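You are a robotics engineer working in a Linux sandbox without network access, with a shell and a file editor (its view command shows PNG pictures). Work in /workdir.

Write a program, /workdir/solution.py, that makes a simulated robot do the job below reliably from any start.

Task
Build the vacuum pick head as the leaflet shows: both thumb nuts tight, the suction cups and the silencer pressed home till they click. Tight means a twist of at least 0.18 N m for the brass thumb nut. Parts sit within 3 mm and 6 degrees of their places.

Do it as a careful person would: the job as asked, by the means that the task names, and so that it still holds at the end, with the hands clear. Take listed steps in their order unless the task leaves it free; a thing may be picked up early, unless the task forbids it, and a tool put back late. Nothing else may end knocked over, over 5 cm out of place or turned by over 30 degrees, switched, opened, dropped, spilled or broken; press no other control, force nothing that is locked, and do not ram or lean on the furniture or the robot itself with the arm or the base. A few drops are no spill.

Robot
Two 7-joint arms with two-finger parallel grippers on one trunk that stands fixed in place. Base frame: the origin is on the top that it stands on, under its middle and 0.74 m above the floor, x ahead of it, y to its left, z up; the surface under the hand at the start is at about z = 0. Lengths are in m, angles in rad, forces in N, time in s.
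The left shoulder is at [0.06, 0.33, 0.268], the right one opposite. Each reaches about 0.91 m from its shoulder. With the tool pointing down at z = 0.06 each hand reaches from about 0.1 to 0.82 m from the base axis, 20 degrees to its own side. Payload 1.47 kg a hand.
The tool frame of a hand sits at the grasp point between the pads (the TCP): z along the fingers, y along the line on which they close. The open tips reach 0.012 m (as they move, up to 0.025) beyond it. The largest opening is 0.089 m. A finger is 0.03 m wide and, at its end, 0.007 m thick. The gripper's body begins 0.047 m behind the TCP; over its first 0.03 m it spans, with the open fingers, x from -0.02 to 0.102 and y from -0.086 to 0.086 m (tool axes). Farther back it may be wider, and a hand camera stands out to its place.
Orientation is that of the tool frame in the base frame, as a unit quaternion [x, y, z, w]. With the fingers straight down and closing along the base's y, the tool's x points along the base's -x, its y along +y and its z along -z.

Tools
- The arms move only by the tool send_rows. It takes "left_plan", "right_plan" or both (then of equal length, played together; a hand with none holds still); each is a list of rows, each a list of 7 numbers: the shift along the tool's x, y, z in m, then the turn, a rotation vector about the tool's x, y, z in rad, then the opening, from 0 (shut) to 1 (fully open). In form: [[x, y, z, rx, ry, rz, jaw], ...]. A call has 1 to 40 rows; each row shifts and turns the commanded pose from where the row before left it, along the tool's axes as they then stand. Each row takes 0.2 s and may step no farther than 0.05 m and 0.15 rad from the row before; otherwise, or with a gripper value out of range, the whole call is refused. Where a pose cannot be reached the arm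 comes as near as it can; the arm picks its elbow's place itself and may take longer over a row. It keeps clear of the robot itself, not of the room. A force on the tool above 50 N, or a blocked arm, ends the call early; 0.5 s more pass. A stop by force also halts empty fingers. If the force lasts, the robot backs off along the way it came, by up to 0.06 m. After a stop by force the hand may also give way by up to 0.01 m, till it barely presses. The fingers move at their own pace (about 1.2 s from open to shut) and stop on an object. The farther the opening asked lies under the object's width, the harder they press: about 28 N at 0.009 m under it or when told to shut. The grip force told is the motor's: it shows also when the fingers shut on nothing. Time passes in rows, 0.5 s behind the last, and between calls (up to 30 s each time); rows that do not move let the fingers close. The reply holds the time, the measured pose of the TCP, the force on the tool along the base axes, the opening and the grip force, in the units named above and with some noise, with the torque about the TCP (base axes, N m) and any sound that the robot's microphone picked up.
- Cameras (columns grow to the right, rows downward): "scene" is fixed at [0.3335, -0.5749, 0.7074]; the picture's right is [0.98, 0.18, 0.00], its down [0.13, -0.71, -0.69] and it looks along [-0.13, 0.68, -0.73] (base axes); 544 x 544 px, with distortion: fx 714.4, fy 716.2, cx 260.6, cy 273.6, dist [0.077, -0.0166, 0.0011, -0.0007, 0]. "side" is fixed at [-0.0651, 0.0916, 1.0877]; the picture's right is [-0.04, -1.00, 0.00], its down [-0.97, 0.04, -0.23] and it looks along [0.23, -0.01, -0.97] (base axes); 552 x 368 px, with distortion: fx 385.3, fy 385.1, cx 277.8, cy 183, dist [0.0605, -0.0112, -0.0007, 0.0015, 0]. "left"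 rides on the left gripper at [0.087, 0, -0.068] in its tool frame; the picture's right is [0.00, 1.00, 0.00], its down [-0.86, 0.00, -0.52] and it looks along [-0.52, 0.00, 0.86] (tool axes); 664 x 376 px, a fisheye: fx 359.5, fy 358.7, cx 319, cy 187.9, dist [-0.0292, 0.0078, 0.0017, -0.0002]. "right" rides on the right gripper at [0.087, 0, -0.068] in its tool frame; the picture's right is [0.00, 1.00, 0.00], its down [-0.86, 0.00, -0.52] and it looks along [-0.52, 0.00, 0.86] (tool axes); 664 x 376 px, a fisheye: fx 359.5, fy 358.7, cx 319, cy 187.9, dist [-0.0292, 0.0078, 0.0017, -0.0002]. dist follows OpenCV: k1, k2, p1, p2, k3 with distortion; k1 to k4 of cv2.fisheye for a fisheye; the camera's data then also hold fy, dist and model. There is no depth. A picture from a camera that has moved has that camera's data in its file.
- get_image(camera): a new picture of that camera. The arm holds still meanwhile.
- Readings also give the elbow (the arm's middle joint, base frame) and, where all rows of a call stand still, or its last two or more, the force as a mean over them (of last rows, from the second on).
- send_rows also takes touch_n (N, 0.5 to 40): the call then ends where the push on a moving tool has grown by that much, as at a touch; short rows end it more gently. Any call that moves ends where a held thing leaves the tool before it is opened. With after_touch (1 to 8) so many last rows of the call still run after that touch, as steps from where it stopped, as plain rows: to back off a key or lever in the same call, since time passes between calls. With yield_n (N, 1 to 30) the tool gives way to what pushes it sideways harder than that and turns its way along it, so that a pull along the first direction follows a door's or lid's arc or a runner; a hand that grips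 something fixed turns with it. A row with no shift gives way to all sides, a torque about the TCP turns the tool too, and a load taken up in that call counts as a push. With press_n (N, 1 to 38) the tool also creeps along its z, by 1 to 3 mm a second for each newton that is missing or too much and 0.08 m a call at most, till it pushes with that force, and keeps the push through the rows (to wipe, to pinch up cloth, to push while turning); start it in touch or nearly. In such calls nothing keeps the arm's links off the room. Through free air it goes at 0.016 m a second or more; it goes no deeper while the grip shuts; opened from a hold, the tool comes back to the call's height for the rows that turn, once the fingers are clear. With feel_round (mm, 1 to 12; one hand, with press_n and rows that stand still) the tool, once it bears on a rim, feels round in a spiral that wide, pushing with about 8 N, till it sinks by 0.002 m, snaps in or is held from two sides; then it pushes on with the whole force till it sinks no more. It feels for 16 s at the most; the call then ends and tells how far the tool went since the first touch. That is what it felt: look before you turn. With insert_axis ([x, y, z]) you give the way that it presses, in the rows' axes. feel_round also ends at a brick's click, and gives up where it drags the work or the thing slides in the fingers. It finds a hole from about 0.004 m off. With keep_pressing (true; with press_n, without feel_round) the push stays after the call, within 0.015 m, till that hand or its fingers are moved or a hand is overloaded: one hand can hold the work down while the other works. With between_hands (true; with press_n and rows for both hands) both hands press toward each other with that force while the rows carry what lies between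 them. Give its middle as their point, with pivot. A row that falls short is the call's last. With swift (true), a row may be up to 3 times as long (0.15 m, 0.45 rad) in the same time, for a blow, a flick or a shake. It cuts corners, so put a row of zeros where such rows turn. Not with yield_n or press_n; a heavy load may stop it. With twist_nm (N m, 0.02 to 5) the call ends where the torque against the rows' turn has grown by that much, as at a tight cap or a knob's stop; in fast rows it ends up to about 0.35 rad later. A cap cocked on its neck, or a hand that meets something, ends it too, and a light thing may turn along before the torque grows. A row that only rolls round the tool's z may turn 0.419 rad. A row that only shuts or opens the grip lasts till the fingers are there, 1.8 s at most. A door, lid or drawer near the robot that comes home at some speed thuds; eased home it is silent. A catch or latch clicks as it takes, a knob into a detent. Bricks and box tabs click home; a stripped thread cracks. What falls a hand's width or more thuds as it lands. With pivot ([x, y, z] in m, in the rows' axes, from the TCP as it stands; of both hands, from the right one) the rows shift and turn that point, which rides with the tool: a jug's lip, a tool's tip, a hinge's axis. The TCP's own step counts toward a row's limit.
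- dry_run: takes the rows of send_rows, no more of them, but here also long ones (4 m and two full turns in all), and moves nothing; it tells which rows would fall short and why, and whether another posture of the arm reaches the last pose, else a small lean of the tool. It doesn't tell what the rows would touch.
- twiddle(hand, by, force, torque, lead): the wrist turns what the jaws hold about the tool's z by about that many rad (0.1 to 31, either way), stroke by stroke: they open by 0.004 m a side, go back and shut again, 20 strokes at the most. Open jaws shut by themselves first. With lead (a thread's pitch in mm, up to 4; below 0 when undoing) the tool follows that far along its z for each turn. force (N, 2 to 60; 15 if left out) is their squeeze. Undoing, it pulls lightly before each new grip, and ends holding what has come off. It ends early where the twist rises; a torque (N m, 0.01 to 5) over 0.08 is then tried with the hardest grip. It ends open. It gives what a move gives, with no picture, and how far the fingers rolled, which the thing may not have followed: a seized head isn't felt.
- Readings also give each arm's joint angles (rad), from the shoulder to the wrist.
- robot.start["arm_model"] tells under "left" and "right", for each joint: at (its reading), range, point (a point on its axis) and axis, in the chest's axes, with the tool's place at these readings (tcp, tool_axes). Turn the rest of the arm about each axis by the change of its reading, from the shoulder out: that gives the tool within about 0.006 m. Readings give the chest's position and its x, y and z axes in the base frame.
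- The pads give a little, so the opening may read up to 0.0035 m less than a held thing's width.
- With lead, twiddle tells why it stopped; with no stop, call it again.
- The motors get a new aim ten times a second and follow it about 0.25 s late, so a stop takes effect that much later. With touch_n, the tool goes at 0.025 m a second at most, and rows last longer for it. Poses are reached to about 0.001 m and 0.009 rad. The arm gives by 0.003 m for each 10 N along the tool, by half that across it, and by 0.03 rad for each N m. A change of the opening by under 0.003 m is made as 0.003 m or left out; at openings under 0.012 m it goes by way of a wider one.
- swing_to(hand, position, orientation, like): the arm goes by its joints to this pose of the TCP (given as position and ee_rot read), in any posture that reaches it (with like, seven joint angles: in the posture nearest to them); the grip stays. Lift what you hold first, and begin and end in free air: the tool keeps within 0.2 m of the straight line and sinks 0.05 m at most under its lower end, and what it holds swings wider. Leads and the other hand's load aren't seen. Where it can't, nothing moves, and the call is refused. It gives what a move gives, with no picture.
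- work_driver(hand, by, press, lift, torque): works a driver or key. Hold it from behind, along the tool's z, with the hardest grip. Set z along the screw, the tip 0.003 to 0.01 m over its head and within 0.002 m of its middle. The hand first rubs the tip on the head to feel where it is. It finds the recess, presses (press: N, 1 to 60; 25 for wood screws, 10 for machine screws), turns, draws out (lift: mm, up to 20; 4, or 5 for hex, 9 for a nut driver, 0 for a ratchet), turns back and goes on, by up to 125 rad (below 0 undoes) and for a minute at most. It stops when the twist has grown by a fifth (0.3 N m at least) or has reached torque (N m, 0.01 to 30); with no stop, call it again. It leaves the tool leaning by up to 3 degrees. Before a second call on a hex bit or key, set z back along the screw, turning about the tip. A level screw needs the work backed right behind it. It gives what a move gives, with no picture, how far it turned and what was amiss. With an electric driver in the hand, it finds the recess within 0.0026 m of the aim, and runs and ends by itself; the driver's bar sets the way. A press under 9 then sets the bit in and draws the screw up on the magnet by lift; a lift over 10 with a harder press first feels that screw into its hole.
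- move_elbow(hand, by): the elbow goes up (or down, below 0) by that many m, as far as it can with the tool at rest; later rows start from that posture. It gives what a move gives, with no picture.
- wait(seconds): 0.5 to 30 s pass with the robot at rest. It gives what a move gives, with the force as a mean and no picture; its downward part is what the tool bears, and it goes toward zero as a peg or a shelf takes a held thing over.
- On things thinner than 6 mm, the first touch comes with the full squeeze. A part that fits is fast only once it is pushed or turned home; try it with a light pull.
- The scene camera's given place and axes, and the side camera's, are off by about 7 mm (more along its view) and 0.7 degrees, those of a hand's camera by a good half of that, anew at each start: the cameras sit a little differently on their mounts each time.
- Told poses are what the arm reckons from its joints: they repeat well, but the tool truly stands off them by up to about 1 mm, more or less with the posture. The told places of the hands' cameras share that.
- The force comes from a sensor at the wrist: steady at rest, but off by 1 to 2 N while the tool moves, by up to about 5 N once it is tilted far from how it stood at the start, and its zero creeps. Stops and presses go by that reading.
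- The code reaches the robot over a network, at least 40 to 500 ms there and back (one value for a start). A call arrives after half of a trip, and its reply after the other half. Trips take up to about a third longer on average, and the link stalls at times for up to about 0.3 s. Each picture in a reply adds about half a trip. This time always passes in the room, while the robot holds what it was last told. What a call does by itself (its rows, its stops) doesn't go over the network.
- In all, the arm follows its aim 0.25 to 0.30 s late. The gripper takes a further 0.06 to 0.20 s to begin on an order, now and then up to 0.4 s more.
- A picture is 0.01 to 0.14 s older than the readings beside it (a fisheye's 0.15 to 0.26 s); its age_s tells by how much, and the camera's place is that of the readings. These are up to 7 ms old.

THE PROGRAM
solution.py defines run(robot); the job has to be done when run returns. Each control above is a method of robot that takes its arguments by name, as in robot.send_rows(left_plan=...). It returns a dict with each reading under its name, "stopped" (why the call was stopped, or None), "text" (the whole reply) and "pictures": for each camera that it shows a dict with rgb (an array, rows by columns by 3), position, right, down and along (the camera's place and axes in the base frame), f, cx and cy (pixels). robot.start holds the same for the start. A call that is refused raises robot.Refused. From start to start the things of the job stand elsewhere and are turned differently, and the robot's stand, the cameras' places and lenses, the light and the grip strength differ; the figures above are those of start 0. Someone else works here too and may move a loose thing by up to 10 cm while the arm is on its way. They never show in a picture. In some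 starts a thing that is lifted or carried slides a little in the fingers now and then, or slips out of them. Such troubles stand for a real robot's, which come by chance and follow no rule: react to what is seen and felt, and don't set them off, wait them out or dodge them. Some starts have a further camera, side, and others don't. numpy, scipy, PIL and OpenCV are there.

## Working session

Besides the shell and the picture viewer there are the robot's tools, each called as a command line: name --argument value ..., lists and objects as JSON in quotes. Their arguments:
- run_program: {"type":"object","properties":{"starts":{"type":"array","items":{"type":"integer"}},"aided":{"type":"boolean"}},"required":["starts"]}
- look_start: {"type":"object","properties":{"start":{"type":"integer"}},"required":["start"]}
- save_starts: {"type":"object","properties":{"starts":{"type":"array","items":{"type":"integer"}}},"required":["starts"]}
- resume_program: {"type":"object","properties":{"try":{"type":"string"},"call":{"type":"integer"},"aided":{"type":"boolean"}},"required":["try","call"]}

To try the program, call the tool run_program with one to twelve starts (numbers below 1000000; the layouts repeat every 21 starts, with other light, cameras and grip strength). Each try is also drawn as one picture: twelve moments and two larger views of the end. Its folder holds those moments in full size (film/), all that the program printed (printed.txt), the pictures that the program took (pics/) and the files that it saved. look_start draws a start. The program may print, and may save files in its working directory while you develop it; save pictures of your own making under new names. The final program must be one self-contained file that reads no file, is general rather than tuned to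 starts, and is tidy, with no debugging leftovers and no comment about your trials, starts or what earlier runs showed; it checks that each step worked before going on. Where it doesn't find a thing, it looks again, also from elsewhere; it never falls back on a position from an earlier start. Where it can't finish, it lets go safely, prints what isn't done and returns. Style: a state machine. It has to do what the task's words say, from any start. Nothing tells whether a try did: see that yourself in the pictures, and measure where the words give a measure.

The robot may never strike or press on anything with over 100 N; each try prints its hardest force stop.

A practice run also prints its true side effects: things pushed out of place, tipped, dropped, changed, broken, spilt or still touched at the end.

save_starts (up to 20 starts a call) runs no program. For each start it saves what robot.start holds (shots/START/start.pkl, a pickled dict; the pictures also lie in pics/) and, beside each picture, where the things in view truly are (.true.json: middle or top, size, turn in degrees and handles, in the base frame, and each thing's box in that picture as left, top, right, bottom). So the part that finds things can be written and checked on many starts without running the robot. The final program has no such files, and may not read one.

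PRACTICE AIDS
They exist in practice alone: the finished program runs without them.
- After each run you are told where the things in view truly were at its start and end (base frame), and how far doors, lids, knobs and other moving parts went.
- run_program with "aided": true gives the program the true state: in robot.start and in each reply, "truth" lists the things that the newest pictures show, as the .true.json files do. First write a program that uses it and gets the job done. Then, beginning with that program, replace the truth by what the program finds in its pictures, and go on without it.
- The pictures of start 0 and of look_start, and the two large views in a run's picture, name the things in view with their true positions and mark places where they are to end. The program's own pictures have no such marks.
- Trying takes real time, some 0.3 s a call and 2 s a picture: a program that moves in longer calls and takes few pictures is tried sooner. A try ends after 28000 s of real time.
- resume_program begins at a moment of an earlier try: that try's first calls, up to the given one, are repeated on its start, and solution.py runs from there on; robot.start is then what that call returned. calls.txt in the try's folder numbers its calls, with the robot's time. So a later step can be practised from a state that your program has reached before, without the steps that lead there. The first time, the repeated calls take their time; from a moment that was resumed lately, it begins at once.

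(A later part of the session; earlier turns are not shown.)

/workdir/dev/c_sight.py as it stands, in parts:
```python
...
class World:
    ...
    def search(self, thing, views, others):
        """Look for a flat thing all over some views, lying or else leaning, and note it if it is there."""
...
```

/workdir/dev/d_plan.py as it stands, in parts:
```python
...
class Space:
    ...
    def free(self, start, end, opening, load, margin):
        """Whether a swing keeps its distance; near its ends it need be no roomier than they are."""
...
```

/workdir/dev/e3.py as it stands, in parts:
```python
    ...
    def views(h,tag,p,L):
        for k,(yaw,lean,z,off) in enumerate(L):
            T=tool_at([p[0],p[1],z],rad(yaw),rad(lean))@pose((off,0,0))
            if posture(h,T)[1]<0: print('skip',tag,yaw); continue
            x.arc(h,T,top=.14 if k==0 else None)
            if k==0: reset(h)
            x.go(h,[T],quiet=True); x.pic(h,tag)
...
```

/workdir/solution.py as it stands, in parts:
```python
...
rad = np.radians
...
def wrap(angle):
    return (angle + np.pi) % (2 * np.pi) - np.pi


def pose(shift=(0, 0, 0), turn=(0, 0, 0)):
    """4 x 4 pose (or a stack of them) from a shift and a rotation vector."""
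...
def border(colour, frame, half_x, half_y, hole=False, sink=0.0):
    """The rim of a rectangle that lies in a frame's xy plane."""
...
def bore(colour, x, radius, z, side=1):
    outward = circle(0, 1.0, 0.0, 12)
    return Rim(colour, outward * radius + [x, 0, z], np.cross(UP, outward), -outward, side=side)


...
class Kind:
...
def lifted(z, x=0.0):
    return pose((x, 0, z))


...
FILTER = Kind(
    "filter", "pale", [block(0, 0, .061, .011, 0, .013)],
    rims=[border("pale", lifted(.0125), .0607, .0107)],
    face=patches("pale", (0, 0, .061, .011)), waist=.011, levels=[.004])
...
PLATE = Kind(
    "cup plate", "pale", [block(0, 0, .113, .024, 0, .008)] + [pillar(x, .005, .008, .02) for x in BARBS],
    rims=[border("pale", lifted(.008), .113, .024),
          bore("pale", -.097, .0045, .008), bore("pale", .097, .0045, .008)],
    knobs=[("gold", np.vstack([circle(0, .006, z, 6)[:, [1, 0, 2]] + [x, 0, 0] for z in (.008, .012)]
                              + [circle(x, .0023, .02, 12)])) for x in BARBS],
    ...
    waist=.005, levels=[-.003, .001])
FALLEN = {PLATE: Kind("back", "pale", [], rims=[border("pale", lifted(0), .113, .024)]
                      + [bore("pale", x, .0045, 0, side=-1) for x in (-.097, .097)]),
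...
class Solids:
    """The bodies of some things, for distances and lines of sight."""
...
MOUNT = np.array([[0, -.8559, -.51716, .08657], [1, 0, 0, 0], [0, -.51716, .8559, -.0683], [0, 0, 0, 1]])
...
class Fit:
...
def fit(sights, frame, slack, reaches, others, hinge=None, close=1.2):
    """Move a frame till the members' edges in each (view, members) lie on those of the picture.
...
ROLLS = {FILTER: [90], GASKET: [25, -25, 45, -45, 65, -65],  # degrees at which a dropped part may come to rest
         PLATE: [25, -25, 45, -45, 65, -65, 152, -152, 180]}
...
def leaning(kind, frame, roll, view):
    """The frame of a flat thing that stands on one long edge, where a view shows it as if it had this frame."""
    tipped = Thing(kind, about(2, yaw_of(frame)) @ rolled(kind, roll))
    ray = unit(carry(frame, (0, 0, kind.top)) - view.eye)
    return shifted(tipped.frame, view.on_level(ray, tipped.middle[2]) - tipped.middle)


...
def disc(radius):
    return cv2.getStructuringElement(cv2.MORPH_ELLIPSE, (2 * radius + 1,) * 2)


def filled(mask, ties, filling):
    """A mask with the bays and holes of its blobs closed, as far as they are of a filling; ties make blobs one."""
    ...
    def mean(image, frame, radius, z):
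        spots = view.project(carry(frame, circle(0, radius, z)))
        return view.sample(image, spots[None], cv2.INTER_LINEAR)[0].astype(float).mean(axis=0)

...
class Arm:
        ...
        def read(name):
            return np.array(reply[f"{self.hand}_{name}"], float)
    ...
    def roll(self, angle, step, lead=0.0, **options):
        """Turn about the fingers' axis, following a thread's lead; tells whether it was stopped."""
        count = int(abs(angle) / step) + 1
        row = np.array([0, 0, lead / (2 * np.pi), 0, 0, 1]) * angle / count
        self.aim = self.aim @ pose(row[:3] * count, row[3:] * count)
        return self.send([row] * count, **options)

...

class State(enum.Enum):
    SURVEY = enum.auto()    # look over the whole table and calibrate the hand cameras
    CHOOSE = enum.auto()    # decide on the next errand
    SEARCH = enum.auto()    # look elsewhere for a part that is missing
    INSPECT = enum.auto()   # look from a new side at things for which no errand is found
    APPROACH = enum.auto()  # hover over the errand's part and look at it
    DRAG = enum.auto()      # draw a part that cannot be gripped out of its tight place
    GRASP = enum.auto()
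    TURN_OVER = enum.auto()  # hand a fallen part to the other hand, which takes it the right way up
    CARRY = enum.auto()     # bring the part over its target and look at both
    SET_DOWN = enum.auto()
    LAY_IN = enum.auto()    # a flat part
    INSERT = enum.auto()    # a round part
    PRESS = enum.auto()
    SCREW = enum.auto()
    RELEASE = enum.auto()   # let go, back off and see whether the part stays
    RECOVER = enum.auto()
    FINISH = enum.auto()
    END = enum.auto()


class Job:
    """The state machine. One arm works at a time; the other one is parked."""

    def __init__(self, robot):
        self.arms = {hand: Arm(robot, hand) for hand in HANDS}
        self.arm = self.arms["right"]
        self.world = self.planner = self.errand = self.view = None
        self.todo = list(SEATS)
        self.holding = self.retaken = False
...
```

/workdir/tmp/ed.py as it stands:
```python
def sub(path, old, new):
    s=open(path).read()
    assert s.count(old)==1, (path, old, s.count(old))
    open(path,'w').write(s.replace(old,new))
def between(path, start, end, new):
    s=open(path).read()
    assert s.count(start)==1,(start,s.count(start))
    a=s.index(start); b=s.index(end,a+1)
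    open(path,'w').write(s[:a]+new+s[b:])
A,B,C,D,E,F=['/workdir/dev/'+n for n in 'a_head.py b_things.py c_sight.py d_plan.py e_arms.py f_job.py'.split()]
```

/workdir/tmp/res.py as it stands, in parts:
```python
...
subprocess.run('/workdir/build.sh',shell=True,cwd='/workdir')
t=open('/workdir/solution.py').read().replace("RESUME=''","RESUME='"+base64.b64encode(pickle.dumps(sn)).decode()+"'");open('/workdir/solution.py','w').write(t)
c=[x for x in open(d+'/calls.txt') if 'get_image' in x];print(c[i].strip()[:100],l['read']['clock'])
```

View /workdir/tmp/m.png

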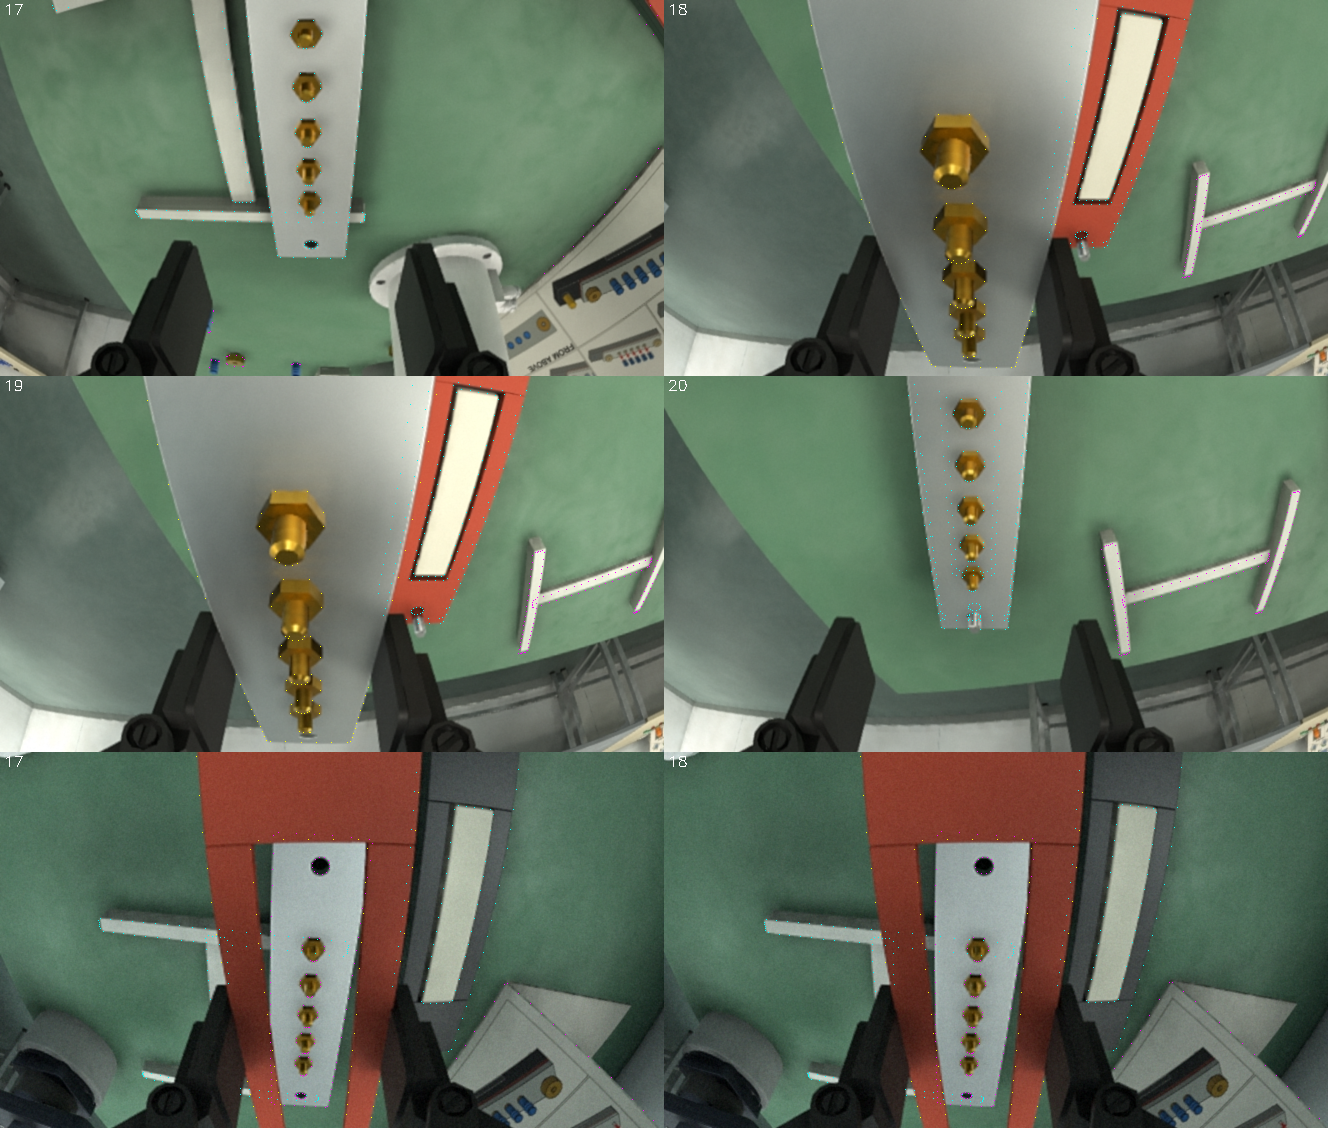

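```bash
cd /workdir && cp -r dev dev_bak_1725 && cat dev/a_head.py && sed -n 200,301p dev/b_things.py
```

```text
"""Builds the vacuum pick head: filter, gasket, cup plate, thumb nuts, suction cups and silencer, in that order.

The hand cameras find each thing by fitting its known shape to the edges in their pictures (World). The Planner
chooses the next errand: a part, a hand, a grasp and a target. The state machine (Job) carries it out and checks
each step by sight, touch or sound; after a step that did not work it looks again and plans anew.
"""
import copy
import enum
import functools
import heapq
import itertools
from dataclasses import dataclass, field, replace

import cv2
import numpy as np
from scipy import ndimage
from scipy.spatial import ConvexHull, cKDTree
from scipy.spatial.transform import Rotation

HANDS = ("left", "right")
SIDE = {"left": -1.0, "right": 1.0}
OTHER = {"left": "right", "right": "left"}
UP = np.array([0.0, 0.0, 1.0])
rad = np.radians


class Trouble(Exception):
    """A step did not work; the state machine looks again and tries anew."""


# ---------------------------------------------------------------- geometry

def unit(v):
    return v / np.maximum(np.linalg.norm(v, axis=-1, keepdims=True), 1e-12)


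def dot(a, b):
    return np.sum(a * b, axis=-1)


def wrap(angle):
    return (angle + np.pi) % (2 * np.pi) - np.pi


def pose(shift=(0, 0, 0), turn=(0, 0, 0)):
    """4 x 4 pose (or a stack of them) from a shift and a rotation vector."""
    shift, turn = np.broadcast_arrays(np.asarray(shift, float), np.asarray(turn, float))
    out = np.zeros(shift.shape[:-1] + (4, 4))
    turns = Rotation.from_rotvec(turn.reshape(-1, 3).copy()).as_matrix()
    out[..., :3, :3] = turns.reshape(shift.shape[:-1] + (3, 3))
    out[..., :3, 3] = shift
    out[..., 3, 3] = 1
    return out


def about(axis, angle):
    """Pose (or a stack) that turns about the x, y or z axis: 0, 1 or 2."""
    return pose(turn=np.asarray(angle, float)[..., None] * np.eye(3)[axis])


def inverse(frame):
    return np.linalg.inv(frame)


def carry(frame, points):
    """Points given in a frame (or a stack of frames), in its parent frame."""
    points = np.asarray(points, float)
    if points.ndim == 1:
        return frame[..., :3, :3] @ points + frame[..., :3, 3]
    return points @ np.swapaxes(frame[..., :3, :3], -1, -2) + frame[..., None, :3, 3]


def shifted(frame, by):
    out = np.array(frame)
    out[..., :3, 3] += by
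    return out


def distance(one, other):
    return np.linalg.norm(one[:3, 3] - other[:3, 3])


def turn_of(frame):
    return Rotation.from_matrix(frame[..., :3, :3]).as_rotvec()


def yaw_of(frame):
    return np.arctan2(frame[..., 1, 0], frame[..., 0, 0])


def lean_of(frame):
    """Angle between a tool's z and straight down."""
    return np.arccos(np.clip(-frame[..., 2, 2], -1, 1))


def flat(x, y, yaw=0.0, z=0.0):
    return pose((x, y, z), (0, 0, yaw))


POINTING_DOWN = about(0, np.pi)


def tool_at(point, yaw, lean=0.0):
    """Tool pose with its x toward yaw; a positive lean tips its z that way too."""
    return shifted(about(2, yaw) @ POINTING_DOWN @ about(1, lean), point)


# -------------------------------------------------------------------- arms
# The left arm mirrors the right one. Links are given for the folded right arm.

SHOULDER = np.array([0.06, -0.33, 0.268])
JOINT_POINTS = np.array([[0, 0, 0], [0, 0, 0], [0, 0, .293], [.0525, 0, .293],
                         [.13, 0, -.0495], [.13, 0, -.0495], [.206, 0, -.1465]])
JOINT_AXES = np.array([[0, 0, 1], [0, 1, 0], [0, 0, 1], [0, 1, 0],
                       [0, 0, -1], [0, 1, 0], [0, 0, -1]], float)
JOINT_ZERO = np.array([0, 0, 0, np.pi, 0, 0, 0])
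FOLDED_TOOL = pose((.206, 0, -.2965)) @ POINTING_DOWN
WRIST_BACK, WRIST_OUT = 0.247, 0.076
UPPER_ARM, FOREARM = np.hypot(.0525, .293), np.hypot(.0775, .3425)
UPPER_BEND, FORE_BEND = np.arctan2(.0525, .293), np.arctan2(.0775, .3425)
LINKS = [(0, (0, 0, -.25), (0, 0, -.1), .048), (1, (0, 0, -.1), (0, 0, 0), .048),
         (1, (0, 0, 0), (0, .07, 0), .048), (2, (0, .08, 0), (0, .08, .118), .046),
         (2, (0, .08, .118), (0, 0, .118), .046), (2, (0, 0, .118), (0, 0, .2), .044),
         (3, (0, 0, .2), (.0525, 0, .293), .044), (4, (.0525, -.07, .293), (.13, -.07, .213), .042),
         (4, (.13, -.07, .213), (.13, 0, .15), .042), (5, (.13, 0, .15), (.13, .05, -.0495), .042),
         (6, (.13, 0, -.0495), (.206, 0, -.0495), .042), (6, (.206, 0, -.0495), (.206, 0, -.14), .041)]


def beads(start, end, radius, gap=0.03):
    """A capsule as a row of spheres (x, y, z, radius)."""
    count = int(np.ceil(np.linalg.norm(np.subtract(end, start)) / gap)) + 1
    return np.c_[np.linspace(start, end, count), np.full(count, radius)]


LINK_BEADS = [np.vstack([beads(a, b, r) for n, a, b, r in LINKS if n == link]) for link in range(7)]
BEAD_LINK = np.concatenate([np.full(len(b), n) for n, b in enumerate(LINK_BEADS)])


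def base_of(hand):
    return SHOULDER[:2] * [1, SIDE[hand]]


def mirrored(hand, tool):
    flip = np.array([1, SIDE[hand], 1, 1])
    return tool * flip * flip[:, None]


def link_frames(joints):
    """Poses of the right arm's links at these joint angles (one set or a stack)."""
    joints = np.asarray(joints, float) - JOINT_ZERO
    frames = [np.broadcast_to(pose(SHOULDER), joints.shape[:-1] + (4, 4))]
    for n, point in enumerate(JOINT_POINTS):
        frames.append(frames[-1] @ pose(point, joints[..., n, None] * JOINT_AXES[n]) @ pose(-point))
    return frames


def arm_at(hand, joints):
    """The tool's pose, and spheres that cover the arm's links."""
    frames = link_frames(joints)
    spheres = np.concatenate([place_beads(f, b) for f, b in zip(frames, LINK_BEADS)], axis=-2)
    return mirrored(hand, frames[7] @ FOLDED_TOOL), spheres * [1, SIDE[hand], 1, 1]


def place_beads(frame, spheres):
    centres = carry(frame, spheres[:, :3])
    return np.concatenate([centres, np.broadcast_to(spheres[:, 3:], centres.shape[:-1] + (1,))], -1)


def posture(hand, tool):
    """Elbow-up joint angles for tool poses, and how far (rad) they stay from the joints' ends."""
    tool = mirrored(hand, tool)
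    along = tool[..., :3, 2]
    head = tool[..., :3, 3] - WRIST_BACK * along - SHOULDER
    forearm = unit(head * [1, 1, 0]) - 0.5 * UP
    outward = np.zeros_like(head)
    for _ in range(14):
        aim = unit(forearm - dot(forearm, along)[..., None] * along)
        outward = unit(0.4 * outward + 0.6 * aim)
        wrist = head - WRIST_OUT * outward
        heading = unit(wrist * [1, 1, 0])
        reach = np.linalg.norm(wrist, axis=-1)
        at_shoulder = np.arccos(np.clip(
            (UPPER_ARM ** 2 + reach ** 2 - FOREARM ** 2) / (2 * UPPER_ARM * reach), -1, 1))
        at_elbow = np.arccos(np.clip(
            (UPPER_ARM ** 2 + FOREARM ** 2 - reach ** 2) / (2 * UPPER_ARM * FOREARM), -1, 1))
        q2 = np.arccos(wrist[..., 2] / reach) - at_shoulder - UPPER_BEND
        q4 = np.pi - at_elbow + UPPER_BEND + FORE_BEND
        forearm = np.sin(q2 + q4)[..., None] * heading + np.cos(q2 + q4)[..., None] * UP
    across, hinge = np.cross(UP, heading), np.cross(outward, along)
    q1 = np.arctan2(heading[..., 1], heading[..., 0])
    q5 = np.arctan2(dot(np.cross(across, hinge), forearm), dot(across, hinge))
    q6 = np.arccos(np.clip(dot(forearm, along), -1, 1))
    q7 = np.arctan2(dot(np.cross(outward, tool[..., :3, 0]), along), dot(outward, tool[..., :3, 0]))
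    room = np.min([2.6 - abs(q1), q2 + 1.9, 3.14 - q4, q4 - 0.75, 2.2 - abs(q5), q6 - 0.2,
                   3.0 - q6, 2.95 - abs(q7), 0.4 - 4 * np.linalg.norm(aim - outward, axis=-1)], axis=0)
    return np.stack([q1, q2, 0 * q1, q4, q5, q6, q7], -1), room


def around_base(hand, radius, heading, height, lean=0.0):
    """Tool pose at a heading from the arm's base (positive: inward), the camera on its far side."""
    point = SHOULDER * [1, 1, 0] + [radius * np.cos(heading), radius * np.sin(heading), height]
    return mirrored(hand, tool_at(point, heading, lean))


# -------------------------------------------------------------------- hand

WIDEST, HALF_FINGER = 0.0888, 0.015
BODY_BEADS = np.vstack([
    beads((0, -.016, -.095), (0, .016, -.095), .038), beads((0, -.008, -.13), (0, .008, -.13), .04),
    beads((0, -.035, -.07), (0, .035, -.07), .02), beads((.035, 0, -.13), (.08, 0, -.08), .012, .015),
    [[.088, 0, -.07, .023], [-.044, 0, -.11, .023]]])
POST_BEADS = np.vstack([[[0, 0, .01, .047], [0, 0, .04, .045]],
                        beads((-.08, 0, .1), (.045, 0, .1), .024, .015),
                        beads((-.02, 0, .1), (-.15, 0, .7), .022, .025)])


def tip(opening):
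    """How far the finger tips stand beyond the TCP."""
    return np.sqrt(0.055 ** 2 - (opening / 2 - 0.009) ** 2) - 0.0309


def finger_beads(opening):
    """Spheres that cover both fingers, in the tool's frame."""
    finger = [(x, .0035, -back, .0035) for x in np.linspace(-.0115, .0115, 5) for back in (.0035, .009, .015)]
    finger += [(x, .006, -back, .006) for x in (-.009, 0, .009) for back in (.024, .033, .042)]
    finger += [(-.005, .013, -.05, .012), (.005, .013, -.05, .012), (0, .022, -.067, .02)]
    finger = np.array(finger) + [0, opening / 2, tip(opening), 0]
    return np.vstack([finger, finger * [1, -1, 1, 1]])


def base_beads(hand):
    """Spheres that cover the flange and the plugs at an arm's foot."""
    turns = np.linspace(0, 2 * np.pi, 24, endpoint=False)
    flange = np.c_[.053 * np.cos(turns), .053 * np.sin(turns), 0 * turns + .004, 0 * turns + .011]
    return np.vstack([flange, beads((-.05, 0, .03), (-.085, 0, .03), .025, .02)]) + [*base_of(hand), 0, 0]
    def placed(self):
        return [(kind, self.frame @ place) for kind, place in self.members()]

    @property
    def middle(self):
        return carry(self.frame, (0, 0, self.kind.top / 2))

    def beads(self):
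        """Spheres along its solids' edges, in its own frame."""
        out = []
        for kind, place in self.members():
            for frame, (half_x, half_y, half_z, corner) in kind.solids:
                radius = min(half_y, half_z)
                counts = np.ceil((np.array([half_x, half_y, half_z]) - radius) / max(radius, 0.006)) + 1
                spans = [np.linspace(radius - half, half - radius, int(min(count, 12)))
                         for half, count in zip((half_x, half_y, half_z), counts)]
                points = np.array(list(itertools.product(*spans)))
                points = points[np.hypot(*points[:, :2].T) <= (corner or 1)]
                out.append(np.c_[carry(place @ frame, points), np.full(len(points), radius)])
        return np.vstack(out)


def resting(kind, quarters):
    """A part's frame over the point below its middle, tipped by so many quarter turns."""
    tipped = about(1, quarters * np.pi / 2)
    return lifted(np.abs(tipped[2, :3]) @ (kind.width, 0, kind.top) / 2) @ tipped @ lifted(-kind.top / 2)


def attitude(thing):
    """Whether it stands (0), lies (1) or stands on its head (2)."""
    return int(round(np.arccos(np.clip(thing.frame[2, 2], -1, 1)) / (np.pi / 2)))


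def aslant(thing, by=rad(8)):
    """Whether a flat thing leans on something with one of its long edges."""
    return not thing.kind.round and abs(thing.frame[2, 1]) > np.sin(by)


def fallen(thing):
    """Whether it is the plate on its barbs or the filter on its long edge."""
    return thing.kind in FALLEN and thing.frame[2, 2] < 0.2


def rolled(kind, roll):
    """A flat part's frame over the point below its middle, rolled onto one of its long edges."""
    height = (kind.width * abs(np.sin(roll)) + kind.top * abs(np.cos(roll))) / 2
    return lifted(height) @ about(0, roll) @ lifted(-kind.top / 2)


def stance(thing):
    """The frame below its middle over which the fingers come down."""
    if aslant(thing) or fallen(thing):
        return thing.frame @ inverse(rolled(thing.kind, np.arctan2(*thing.frame[2, 1:3])))
    return thing.frame @ inverse(resting(thing.kind, attitude(thing)))


class Solids:
    """The bodies of some things, for distances and lines of sight."""
    FACES = unit(np.array([[1, 0, 0], [0, 1, 0], [0, 0, 1], [1, 1, 0], [1, -1, 0]], float))

    def __init__(self, members):
        self.solids = [(inverse(frame @ place), np.array(size))
                       for kind, frame in members for place, size in kind.solids]

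    @classmethod
    def of(cls, things):
        return cls([member for thing in things for member in thing.placed()])

    def __add__(self, other):
        both = Solids([])
        both.solids = self.solids + other.solids
        return both

    def distance(self, points, enough=0.08):
        """Distance of points from the nearest body, negative inside, and at most enough."""
        spread = points.reshape(-1, 3)
        out = np.full(len(spread), enough)
        for into, size in self.solids:
            centre = -into[:3, :3].T @ into[:3, 3]
            span = np.abs(into[:3, :3].T) @ size[:3] + enough
            near = np.flatnonzero(np.abs(spread[:, 1] - centre[1]) < span[1])
            near = near[np.all(np.abs(spread[near] - centre) < span, axis=1)]
            x, y, z = (np.abs(carry(into, spread[near])) - size[:3] + size[3] * np.array([1, 1, 0])).T
            side = np.hypot(np.maximum(x, 0), np.maximum(y, 0)) + np.minimum(np.maximum(x, y), 0) - size[3]
            gap = np.hypot(np.maximum(side, 0), np.maximum(z, 0)) + np.minimum(np.maximum(side, z), 0)
            out[near] = np.minimum(out[near], gap)
        return out.reshape(points.shape[:-1])

    def depth(self, eye, rays):
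        """How far rays from an eye run till they meet a body."""
        spread = rays.reshape(-1, 3)
        out = np.full(len(spread), np.inf)
        for into, size in self.solids:
            start = carry(into, eye)
            near = np.flatnonzero((spread @ (start @ into[:3, :3])) ** 2 > start @ start - size[:3] @ size[:3])
            if len(near):
                half = np.r_[size[:3], [(size[0] + size[1] - 2 * size[3]) / np.sqrt(2) + size[3]] * 2]
                start, slope = self.FACES @ start, spread[near] @ (self.FACES @ into[:3, :3]).T + 1e-9
                one, other = (-half - start) / slope, (half - start) / slope
                enter, leave = np.minimum(one, other).max(-1), np.maximum(one, other).min(-1)
                out[near] = np.minimum(out[near], np.where((enter < leave) & (enter > 0), enter, np.inf))
        return out.reshape(rays.shape[:-1])
```

```bash
cd /workdir && cat dev/e_arms.py && cat build.sh && ./build.sh final && awk 'length>120{print FILENAME": "FNR": "length}' dev/[a-f]_*.py; python -m pyflakes solution.py 2>&1 | head
```

```text
# ------------------------------------------------------------ driving an arm

GIVE = np.array([0.00012, 0.00012, 0.00035])  # a little less than the arm yields to each newton


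class Arm:
    """One arm: the pose and opening it was last told, and its newest readings."""

    def __init__(self, robot, hand):
        self.robot, self.hand, self.clicked = robot, hand, False
        self.note(robot.start)
        self.aim, self.width, self.free_force = self.tool, self.opening, self.force
        self.mount, self.tint = MOUNT, None

    def note(self, reply):
        def read(name):
            return np.array(reply[f"{self.hand}_{name}"], float)
        self.tool = pose(read("position"), Rotation.from_quat(read("ee_rot")).as_rotvec())
        self.joints, self.opening = read("joint angles"), float(read("opening"))
        self.wrist = SIDE[self.hand] * self.joints[6]  # grows as the tool turns about its z
        self.force, self.torque = read("force"), read("wrist_torque")
        self.clicked |= "snap" in str(reply.get("heard"))
        self.stop = reply.get("stopped")

    @property
    def load(self):
        """How hard it pushes down."""
        return self.force[2] - self.free_force[2]

    def call(self, control, **arguments):
        """Use a control and take its readings; tells whether it was stopped."""
        reply = getattr(self.robot, control)(**arguments)
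        self.note(reply)
        if self.stop:
            self.aim = self.tool
        return bool(self.stop)

    def plan(self, rows):
        jaw = min(self.width / WIDEST, 1.0)
        return {f"{self.hand}_plan": [[*map(float, row), jaw] for row in rows]}

    def send(self, rows, **options):
        return self.call("send_rows", **self.plan(rows), **options)

    def rows(self, way, step):
        """Rows that lead in straight lines through some poses."""
        rows = []
        for start, end in zip([self.aim, *way], way):
            change = inverse(start) @ end
            shift, turn = change[:3, 3], turn_of(change)
            count = int(max(1, np.ceil(np.linalg.norm(shift) / step), np.ceil(np.linalg.norm(turn) / 0.14)))
            rows += [np.r_[carry(pose(turn=-turn * n / count), shift), turn] / count for n in range(count)]
        return rows

    def reaches(self, way):
        reply = self.robot.dry_run(**self.plan(self.rows(way, 0.03)))
        return "every row is in reach" in reply["text"]

    def go(self, *way, step):
        """Move through some poses; tells whether it was stopped."""
        rows, self.aim = self.rows(way, step), way[-1]
        return self.send(rows)

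    def move(self, *way):
        """Move through free air."""
        if self.go(*way, step=0.03) or distance(self.tool, self.aim) > 0.008:
            self.aim = self.tool
            raise Trouble(self.stop or "a move fell short")
        self.free_force = self.force

    def feel(self, goal, force, step=0.004):
        """Move toward a pose till the push grows by a force; tells whether it did."""
        rows, self.aim = self.rows([goal], step), goal
        return self.send(rows, touch_n=force)

    def swing(self, joints, tool=None, halvings=4):
        """Go by the joints to a posture; if that is refused, in two halves, and the last bit by rows."""
        tool = arm_at(self.hand, joints)[0] if tool is None else tool
        try:
            if self.call("swing_to", hand=self.hand, position=tool[:3, 3].tolist(), like=joints.tolist(),
                         orientation=Rotation.from_matrix(tool[:3, :3]).as_quat().tolist()):
                raise Trouble(self.stop)
            self.aim = tool
        except self.robot.Refused:
            if np.abs(joints - self.joints).max() > 0.3 and halvings:
                self.swing((self.joints + joints) / 2, halvings=halvings - 1)
                self.swing(joints, tool, halvings - 1)
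            elif np.abs(joints - self.joints).max() < 0.4 and self.reaches([tool]):
                self.move(tool)
            else:
                raise Trouble("a swing was refused") from None

    def travel(self, space, tool, load=NO_LOAD):
        *stops, end = space.route(self.joints, tool, self.opening, load)
        for joints in stops:
            self.swing(joints)
        self.swing(end, tool)

    def bear(self, push, leash=0.03):
        """Push straight down with a force, or pull, and give way to all side forces.

        It ends at a click, or where the tool has gone as far as the leash; tells whether the force was reached.
        """
        start, clicked = self.tool, self.clicked
        for _ in range(14):
            excess = self.force - self.free_force - push * UP
            if np.all(np.abs(excess) < np.array([3, 3, 1]) * (1 + 0.03 * push)):
                return True
            if self.clicked != clicked or distance(self.tool, start) > leash:
                break
            step = GIVE * excess
            if self.go(shifted(self.aim, step * min(0.004 / np.linalg.norm(step), 1)), step=0.0021):
                break
        return False

    def lower(self, height, push):
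        """Go straight down to a height, pushing with no more than a force; tells whether something bears."""
        if self.tool[2, 3] > height + 0.003 and self.load < 1.5:
            self.feel(shifted(self.aim, (height - self.tool[2, 3]) * UP), 3, 0.002)
        for _ in range(16):
            way = self.tool[2, 3] - height
            if way < 0.0005 or self.load > push - 1:
                break
            self.go(shifted(self.aim, -min(way, GIVE[2] * (push - self.load)) * UP), step=0.0021)
        return self.load > 2.5

    def rub(self, way):
        """Slide to and fro by a shift."""
        self.go(shifted(self.aim, way), shifted(self.aim, -way), self.aim, step=0.001)

    def circle_in(self):
        """Lift a little and go round in a shrinking spiral, which centres a loose thing that the held part sits on."""
        top, count = shifted(self.aim, 0.004 * UP), 32
        self.go(*[shifted(top, about(2, n * np.pi / 4)[:3, 0] * 0.0035 * (1 - n / count)) for n in range(count + 1)],
                step=0.004)

    def feel_round(self, push):
        """Feel round for the way in, pushing straight down, and ease off again."""
        self.send([np.zeros(6)] * 5, press_n=push, feel_round=4, insert_axis=(-self.aim[2, :3]).tolist())
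        self.bear(0)
        self.aim = self.tool

    def roll(self, angle, step, lead=0.0, **options):
        """Turn about the fingers' axis, following a thread's lead; tells whether it was stopped."""
        count = int(abs(angle) / step) + 1
        row = np.array([0, 0, lead / (2 * np.pi), 0, 0, 1]) * angle / count
        self.aim = self.aim @ pose(row[:3] * count, row[3:] * count)
        return self.send([row] * count, **options)

    def grips(self, width):
        return self.width == 0 and abs(self.opening - width) < 0.004

    def grip(self, width):
        if abs(width - self.width) > 0.001:
            self.width = width
            self.send([np.zeros(6)])

    def picture(self):
        self.call("wait", seconds=0.5)
        return self.robot.get_image(camera=self.hand)["pictures"][self.hand]
#!/bin/sh
# build.sh [final]
cd /workdir
if [ "$1" = final ]; then cat dev/[a-f]_*.py > solution.py; else cat dev/[a-f]_*.py dev/z_log.py > solution.py; fi
python -m pyflakes solution.py 2>/dev/null; python -c "import ast;ast.parse(open('solution.py').read())"; wc -l solution.py
2417 solution.py
dev/b_things.py: 113: 121
dev/b_things.py: 139: 122
dev/c_sight.py: 234: 121
dev/c_sight.py: 460: 121
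dev/c_sight.py: 569: 123
dev/c_sight.py: 586: 121
dev/d_plan.py: 177: 123
dev/f_job.py: 411: 122
python3.13: No module named pyflakes
```

```bash
cd /workdir/tmp && export OMP_NUM_THREADS=1 && for x in b_things.py:113 b_things.py:139 c_sight.py:234 c_sight.py:460 c_sight.py:569 c_sight.py:586 d_plan.py:177 f_job.py:411; do f=${x%:*}; n=${x#*:}; echo "== $x"; sed -n "$((n-1)),$((n+1))p" ../dev/$f; done; cat > unused.py <<'EOF'
import ast,collections,re
src=open('/workdir/solution.py').read();t=ast.parse(src)
words=collections.Counter(re.findall(r'[A-Za-z_]\w*',re.sub(r'"""[\s\S]*?"""|#.*','',src)))
for n in ast.walk(t):
    names=[]
    if isinstance(n,(ast.FunctionDef,ast.ClassDef)): names=[n.name]
    elif isinstance(n,ast.Name) and isinstance(n.ctx,ast.Store): names=[n.id]
    elif isinstance(n,ast.Attribute) and isinstance(n.ctx,ast.Store): names=[n.attr]
    elif isinstance(n,ast.alias): names=[n.asname or n.name]
    for x in names:
        if words[x]<2 and not x.startswith('_'): print('once:',x,n.lineno if hasattr(n,'lineno') else '')
for f in ast.walk(t):
    if isinstance(f,ast.FunctionDef):
        st={n.id for n in ast.walk(f) if isinstance(n,ast.Name) and isinstance(n.ctx,ast.Store)}|{a.arg for a in f.args.args}
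        ld={n.id for n in ast.walk(f) if isinstance(n,ast.Name) and isinstance(n.ctx,ast.Load)}
        u=st-ld-{'_','self','cls'}
        if u: print(f.name,u)
EOF
python unused.py
```

```text
== b_things.py:113
                      + [bore("pale", x, .0045, 0, side=-1) for x in (-.097, .097)]),
          FILTER: Kind("edge", "pale", [], rims=[border("pale", pose((0, .011, .0065), (rad(90), 0, 0)), .0607, .0062)])}
NUT = Kind(
== b_things.py:139
    rims=[border("pale", SHEET, .21, .153)],
    face=[("table", 0, -.1, .235, .025), (None, 0, 0, .214, .1), ("grey", 0, 0, .21, .095), ("pale", 0, -.07, .21, .025)])
UNSEEN = Kind("whatever may stand on the table", "pale", [block(0, 0, 1.2, 1.2, 0, .27)])
== c_sight.py:234
                   key=lambda found: found.quality)
    found = max((fit(sights, start.frame, [.005] * 3 + [.01] * 3, (4, 2, 2), Solids([]), MOUNT) for start in rough[-4:]),
                key=lambda found: found.quality)
== c_sight.py:460
        return shade < 0.7 if facing > 0 else shade > 0.9
    washer, wheel = (np.log(mean(view.rgb, foot_first, *ring) + 0.05) @ (1, 0, -1) for ring in ((.006, 0), (.011, .005)))
    return washer < 0.4 * wheel if facing > 0 else washer > 0.7 * wheel
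== c_sight.py:569
        if best.quality < 0.7 and thing.kind in ROLLS and len(views) == 1:
            leans = [leaning(thing.kind, frame, rad(roll), views[0]) for frame in places[:2] for roll in ROLLS[thing.kind]]
            other = best_from(leans, [views])
== c_sight.py:586
        washers = cv2.morphologyEx(grey, cv2.MORPH_OPEN, disc(2)) & cv2.dilate(gold, disc(8))
        masks = {"gold": filled(gold, cv2.dilate(washers, disc(1)), 1 - view.masks["table"]), "blue": view.masks["blue"]}
        doubtful = []
== d_plan.py:177
    kind, quarters = thing.kind, attitude(thing) * thing.kind.round
    levels, waist = [(kind.levels, kind.waist), ([0.001, 0.0055], kind.width / 2), (kind.levels[:1], kind.waist)][quarters]
    shifts = [0] + [side * shift for shift in SHIFTS.get(kind, []) for side in (1, -1)]
== f_job.py:411
            lead = np.clip(2 * np.pi * (arm.aim[2, 3] - lowest) / max(angle, 0.1), 0, LEAD)
            stopped = angle > 0.1 and arm.roll(angle, 0.4 if turned + angle < free_turn - 3 else 0.2, lead, twist_nm=0.12)
            turned += max(arm.wrist - start, 0.3)
once: wrap 41
once: survey 2094
once: choose 2120
once: inspect 2167
once: approach 2182
once: drag 2191
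once: turn_over 2233
once: set_down 2278
once: lay_in 2289
once: insert 2306
once: press 2322
once: screw 2336
once: release 2365
once: recover 2384
once: finish 2402
```

```bash
cd /workdir/tmp && export OMP_NUM_THREADS=1 && python - <<'EOF'
from ed import *
sub(A,'''def wrap(angle):
    return (angle + np.pi) % (2 * np.pi) - np.pi


''','')
between(B,'FALLEN = {','NUT = Kind(','''PLATE_BACK = Kind(
    "plate's back", "pale", [],
    rims=[border("pale", lifted(0), .113, .024)] + [bore("pale", x, .0045, 0, side=-1) for x in (-.097, .097)])
FILTER_EDGE = Kind(
    "filter's edge", "pale", [], rims=[border("pale", pose((0, .011, .0065), (rad(90), 0, 0)), .0607, .0062)])
FALLEN = {PLATE: PLATE_BACK, FILTER: FILTER_EDGE}  # what shows of a part that has fallen over
''')
sub(B,'''(None, 0, 0, .214, .1), ("grey", 0, 0, .21, .095), ("pale", 0, -.07, .21, .025)])''','''(None, 0, 0, .214, .1),
          ("grey", 0, 0, .21, .095), ("pale", 0, -.07, .21, .025)])''')
sub(C,'''    found = max((fit(sights, start.frame, [.005] * 3 + [.01] * 3, (4, 2, 2), Solids([]), MOUNT) for start in rough[-4:]),
                key=lambda found: found.quality)''','''    found = max((fit(sights, start.frame, [.005] * 3 + [.01] * 3, (4, 2, 2), Solids([]), MOUNT)
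                 for start in rough[-4:]), key=lambda found: found.quality)''')
sub(C,'''    washer, wheel = (np.log(mean(view.rgb, foot_first, *ring) + 0.05) @ (1, 0, -1) for ring in ((.006, 0), (.011, .005)))''',
'''    washer, wheel = (np.log(mean(view.rgb, foot_first, radius, z) + 0.05) @ (1, 0, -1)
                     for radius, z in ((.006, 0), (.011, .005)))''')
sub(C,'''            leans = [leaning(thing.kind, frame, rad(roll), views[0]) for frame in places[:2] for roll in ROLLS[thing.kind]]''',
'''            leans = [leaning(thing.kind, frame, rad(roll), views[0])
                     for frame in places[:2] for roll in ROLLS[thing.kind]]''')
sub(C,'''        washers = cv2.morphologyEx(grey, cv2.MORPH_OPEN, disc(2)) & cv2.dilate(gold, disc(8))
        masks = {"gold": filled(gold, cv2.dilate(washers, disc(1)), 1 - view.masks["table"]), "blue": view.masks["blue"]}''',
'''        washers = cv2.dilate(cv2.morphologyEx(grey, cv2.MORPH_OPEN, disc(2)) & cv2.dilate(gold, disc(8)), disc(1))
        masks = {"gold": filled(gold, washers, 1 - view.masks["table"]), "blue": view.masks["blue"]}''')
sub(D,'''    levels, waist = [(kind.levels, kind.waist), ([0.001, 0.0055], kind.width / 2), (kind.levels[:1], kind.waist)][quarters]''',
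'''    levels, waist = [kind.levels, [0.001, 0.0055], kind.levels[:1]][quarters], kind.waist
    if quarters == 1:
        waist = kind.width / 2''')
sub(D,'''    levels, waist = [kind.levels, [0.001, 0.0055], kind.levels[:1]][quarters], kind.waist
    if quarters == 1:
        waist = kind.width / 2''','''    levels = [kind.levels, [0.001, 0.0055], kind.levels[:1]][quarters]
    waist = kind.width / 2 if quarters == 1 else kind.waist''')
sub(F,'''            stopped = angle > 0.1 and arm.roll(angle, 0.4 if turned + angle < free_turn - 3 else 0.2, lead, twist_nm=0.12)''',
'''            pace = 0.4 if turned + angle < free_turn - 3 else 0.2
            stopped = angle > 0.1 and arm.roll(angle, pace, lead, twist_nm=0.12)''')
between(F,'class State(enum.Enum):','class Job:','''class State(enum.Enum):
    SURVEY = enum.auto()     # look over the whole table and calibrate the hand cameras
    CHOOSE = enum.auto()     # decide on the next errand
    SEARCH = enum.auto()     # look elsewhere for a part that is missing
    INSPECT = enum.auto()    # look from a new side at things for which no errand is found
    APPROACH = enum.auto()   # hover over the errand's part and look at it
    DRAG = enum.auto()       # draw a part that cannot be gripped out of its tight place
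    GRASP = enum.auto()      # grip the part, check its width and lift it
    TURN_OVER = enum.auto()  # hand a fallen part to the other hand, which takes it the right way up
    CARRY = enum.auto()      # bring the part over its target and look at both
    SET_DOWN = enum.auto()   # leave the part on a free spot of the table
    LAY_IN = enum.auto()     # lower a flat part into its pocket or over the studs
    INSERT = enum.auto()     # set a round part onto its stud or barb, or into its port
    PRESS = enum.auto()      # push a cup or the silencer till it clicks
    SCREW = enum.auto()      # turn a thumb nut till the wrist feels that it is tight
    RELEASE = enum.auto()    # let go, back off and see whether the part stays
    RECOVER = enum.auto()    # after a trouble, back off and look again
    FINISH = enum.auto()     # let go of anything held and park the arm
    END = enum.auto()


''')
EOF
grep -n "wrap(" ../dev/[a-f]_*.py *.py | head -3; cd .. && ./build.sh final && awk 'length>120{print FILENAME": "FNR": "length}' solution.py; grep -n "#" solution.py | cut -c1-170
```

```text
old_exp.py:30:def wrap(angle):
old_exp.py:187:    return np.array([np.hypot(x, y), heading, z, lean[0], lean[1], wrist_angle + wrap(roll - wrist_angle)])
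old_head.py:30:def wrap(angle):
2421 solution.py
31:# ---------------------------------------------------------------- geometry
104:# -------------------------------------------------------------------- arms
105:# The left arm mirrors the right one. Links are given for the folded right arm.
201:# -------------------------------------------------------------------- hand
234:# ------------------------------------------------------------------ things
235:# A thing's frame lies in the middle of its underside, with x along its length.
268:    side: float = 0.0  # 1 if it shows only from above, -1 if only from below
300:    rims: list = ()     # edges to match in pictures
301:    knobs: list = ()    # colours and point clouds whose outlines are matched
302:    face: list = ()     # coloured rectangles to search for; round parts have none
303:    waist: float = 0.0  # height on which the pads are centred
304:    levels: list = ()   # heights to which the finger tips may come down, the best first
347:FALLEN = {PLATE: PLATE_BACK, FILTER: FILTER_EDGE}  # what shows of a part that has fallen over
390:    entry: float  # where it meets the manifold if it is off centre
391:    sunk: float   # how deep the hand brings it before it is let go, pressed or turned
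416:    seen_from: float = 1.0                       # distance of the best look at it
417:    fresh: bool = False                          # whether the newest picture placed it
418:    fitted: dict = field(default_factory=dict)   # seats that are taken, with each part's place
539:# ------------------------------------------------------------------- sight
545:COARSE = 4  # pixels for each cell of a coarse picture
680:    quality: float  # share of the edge points in view that lie on an edge of the picture
681:    shown: float    # share of the edge points that are in view
682:    count: float    # and their number
777:# ------------------------------------------------------- finding flat things
780:ROLLS = {FILTER: [90], GASKET: [25, -25, 45, -45, 65, -65],  # degrees at which a dropped part may come to rest
866:# ------------------------------------------------------- finding round parts
1001:# ------------------------------------------------------------ what is known
1103:        if best.quality <= 0.55 and thing.kind is not EASEL and len(views) > 1:  # far views may disagree a little
1175:# ------------------------------------------------------------ planning ways
1275:# --------------------------------------------------------- planning errands
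1280:RISE, BACK = 0.045, 0.04  # the hand hovers so far above its work, and so far back along the fingers
1281:APART = 0.1               # a hand draws so far back from the other one before it swings
1282:LIFT = 0.02               # a part leaves and meets the table straight up and down over this height
1283:SKIM = 0.004              # and is drawn out from under something at this one
1284:NEAR = 0.03               # parts nearer to each other than this may hinder the fingers
1285:PLAY = 0.016              # the open fingers stand so much wider than a part
1286:PLAYS = ((0, PLAY), (0.6, 0.007))  # or less, at a cost
1287:SHIFTS = {FILTER: [0.028, 0.052], GASKET: [0.028, 0.055, 0.095], PLATE: [0.012]}  # of grasps from the middle
1288:STEEP = rad(24)           # a flat part that leans more would roll up between the fingers
1289:SKEW = rad(20)            # by so much the pads can square up a lying part as they shut
1290:NUT_TIP = 7 / 6           # quarter turns from upright at which an overturned nut drops onto its rim
1353:    if quarters == 1:  # a part that has rolled to an awkward place is taken off centre, askew or by its ends
1359:    if kind.round and quarters != 1:  # or short of its middle, if it stands close to something
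1405:    pick: np.ndarray            # the tool's pose as it grips
1406:    hold: np.ndarray            # the part's frame in the tool's; None if it is dragged under the shut fingers
1407:    target: np.ndarray = None   # the part's frame where it is left
1426:        self.failures = []  # hands and tool poses that have let it down
1427:        self.tried = []     # spots on which parts have been left on the way to the present seat
1428:        self.daring = 0.0   # by how much the safety margins may be cut where nothing else will do
1429:        self.bed = None     # the manifold's frame, once that has been found fit for the work
1504:        if not (seat or kind.round):  # fingers that reach below a flat part let it go a little above the table
1782:# ------------------------------------------------------------ driving an arm
1784:GIVE = np.array([0.00012, 0.00012, 0.00035])  # a little less than the arm yields to each newton
1801:        self.wrist = SIDE[self.hand] * self.joints[6]  # grows as the tool turns about its z
1944:# ----------------------------------------------------------------- the job
1946:SURVEY_STOPS = [(64, 0.014), (11, 0.03), (-42, 0.06), (-95, WIDEST)]  # headings, and openings for calibrating
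1947:LEAD, TIGHT = 0.00125, 0.3  # of the studs' thread, and the twist given to the nuts
1950:RUBS = rad([90, 0, 45, 135, 90])  # the ways in which a flat part that hangs is rubbed, from the manifold's length
1951:MOST_TROUBLES, MOST_STEPS, SPARE_LOOKS = 14, 400, 4  # for each seat; the looks are for parts that can wait
1955:    SURVEY = enum.auto()     # look over the whole table and calibrate the hand cameras
1956:    CHOOSE = enum.auto()     # decide on the next errand
1957:    SEARCH = enum.auto()     # look elsewhere for a part that is missing
1958:    INSPECT = enum.auto()    # look from a new side at things for which no errand is found
1959:    APPROACH = enum.auto()   # hover over the errand's part and look at it
1960:    DRAG = enum.auto()       # draw a part that cannot be gripped out of its tight place
1961:    GRASP = enum.auto()      # grip the part, check its width and lift it
1962:    TURN_OVER = enum.auto()  # hand a fallen part to the other hand, which takes it the right way up
1963:    CARRY = enum.auto()      # bring the part over its target and look at both
1964:    SET_DOWN = enum.auto()   # leave the part on a free spot of the table
1965:    LAY_IN = enum.auto()     # lower a flat part into its pocket or over the studs
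1966:    INSERT = enum.auto()     # set a round part onto its stud or barb, or into its port
1967:    PRESS = enum.auto()      # push a cup or the silencer till it clicks
1968:    SCREW = enum.auto()      # turn a thumb nut till the wrist feels that it is tight
1969:    RELEASE = enum.auto()    # let go, back off and see whether the part stays
1970:    RECOVER = enum.auto()    # after a trouble, back off and look again
1971:    FINISH = enum.auto()     # let go of anything held and park the arm
1984:        self.way_out = []  # poses that lead the hand from its work back into free air
1985:        self.leads = {}    # for each missing kind, the places that have yet to be looked at
2002:    # What the states share.
2095:    # The states. Each returns the next one.
```

```bash
cd /workdir/tmp && cat > t107.py <<'EOF'
import glob,re,collections,numpy as np
H=collections.Counter();fin=[];peak=[];free=[]
for d in sorted(glob.glob('/workdir/runs/04[45]_start*')):
    st=None;T=[];snaps=0
    for l in open(d+'/trace.txt'):
        w=l.split()
        if len(w)==2 and w[1].isupper():
            if st=='SCREW' and T: fin.append(T[-1]);peak.append(max(T));free.append(np.median(T))
            st=w[1];T=[]
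        m=re.search(r"'heard': (.*?)\}",l)
        if m: H[st,m.group(1)]+=1
        if st=='SCREW' and 'send_rows' in l:
            v=re.findall(r'\[([-\d.]+), ([-\d.]+), ([-\d.]+)\]',l);T.append(float(v[1][2]))
print(H);print(len(fin));print('final',np.percentile(fin,[0,10,50,90,100]));print('peak',np.percentile(peak,[0,50,100]));print('free',np.percentile(free,[0,50,100]))
print('net',np.percentile(np.subtract(fin,free),[0,10,50,100]))
EOF
python t107.py
```

```text
Counter({('PRESS', "'snap'"): 139, ('INSERT', "'snap'"): 5})
48
final [0.29 0.31 0.34 0.4  0.44]
peak [0.29 0.34 0.44]
free [-0.06    0.0075  0.03  ]
net [0.27  0.307 0.34  0.44 ]
```

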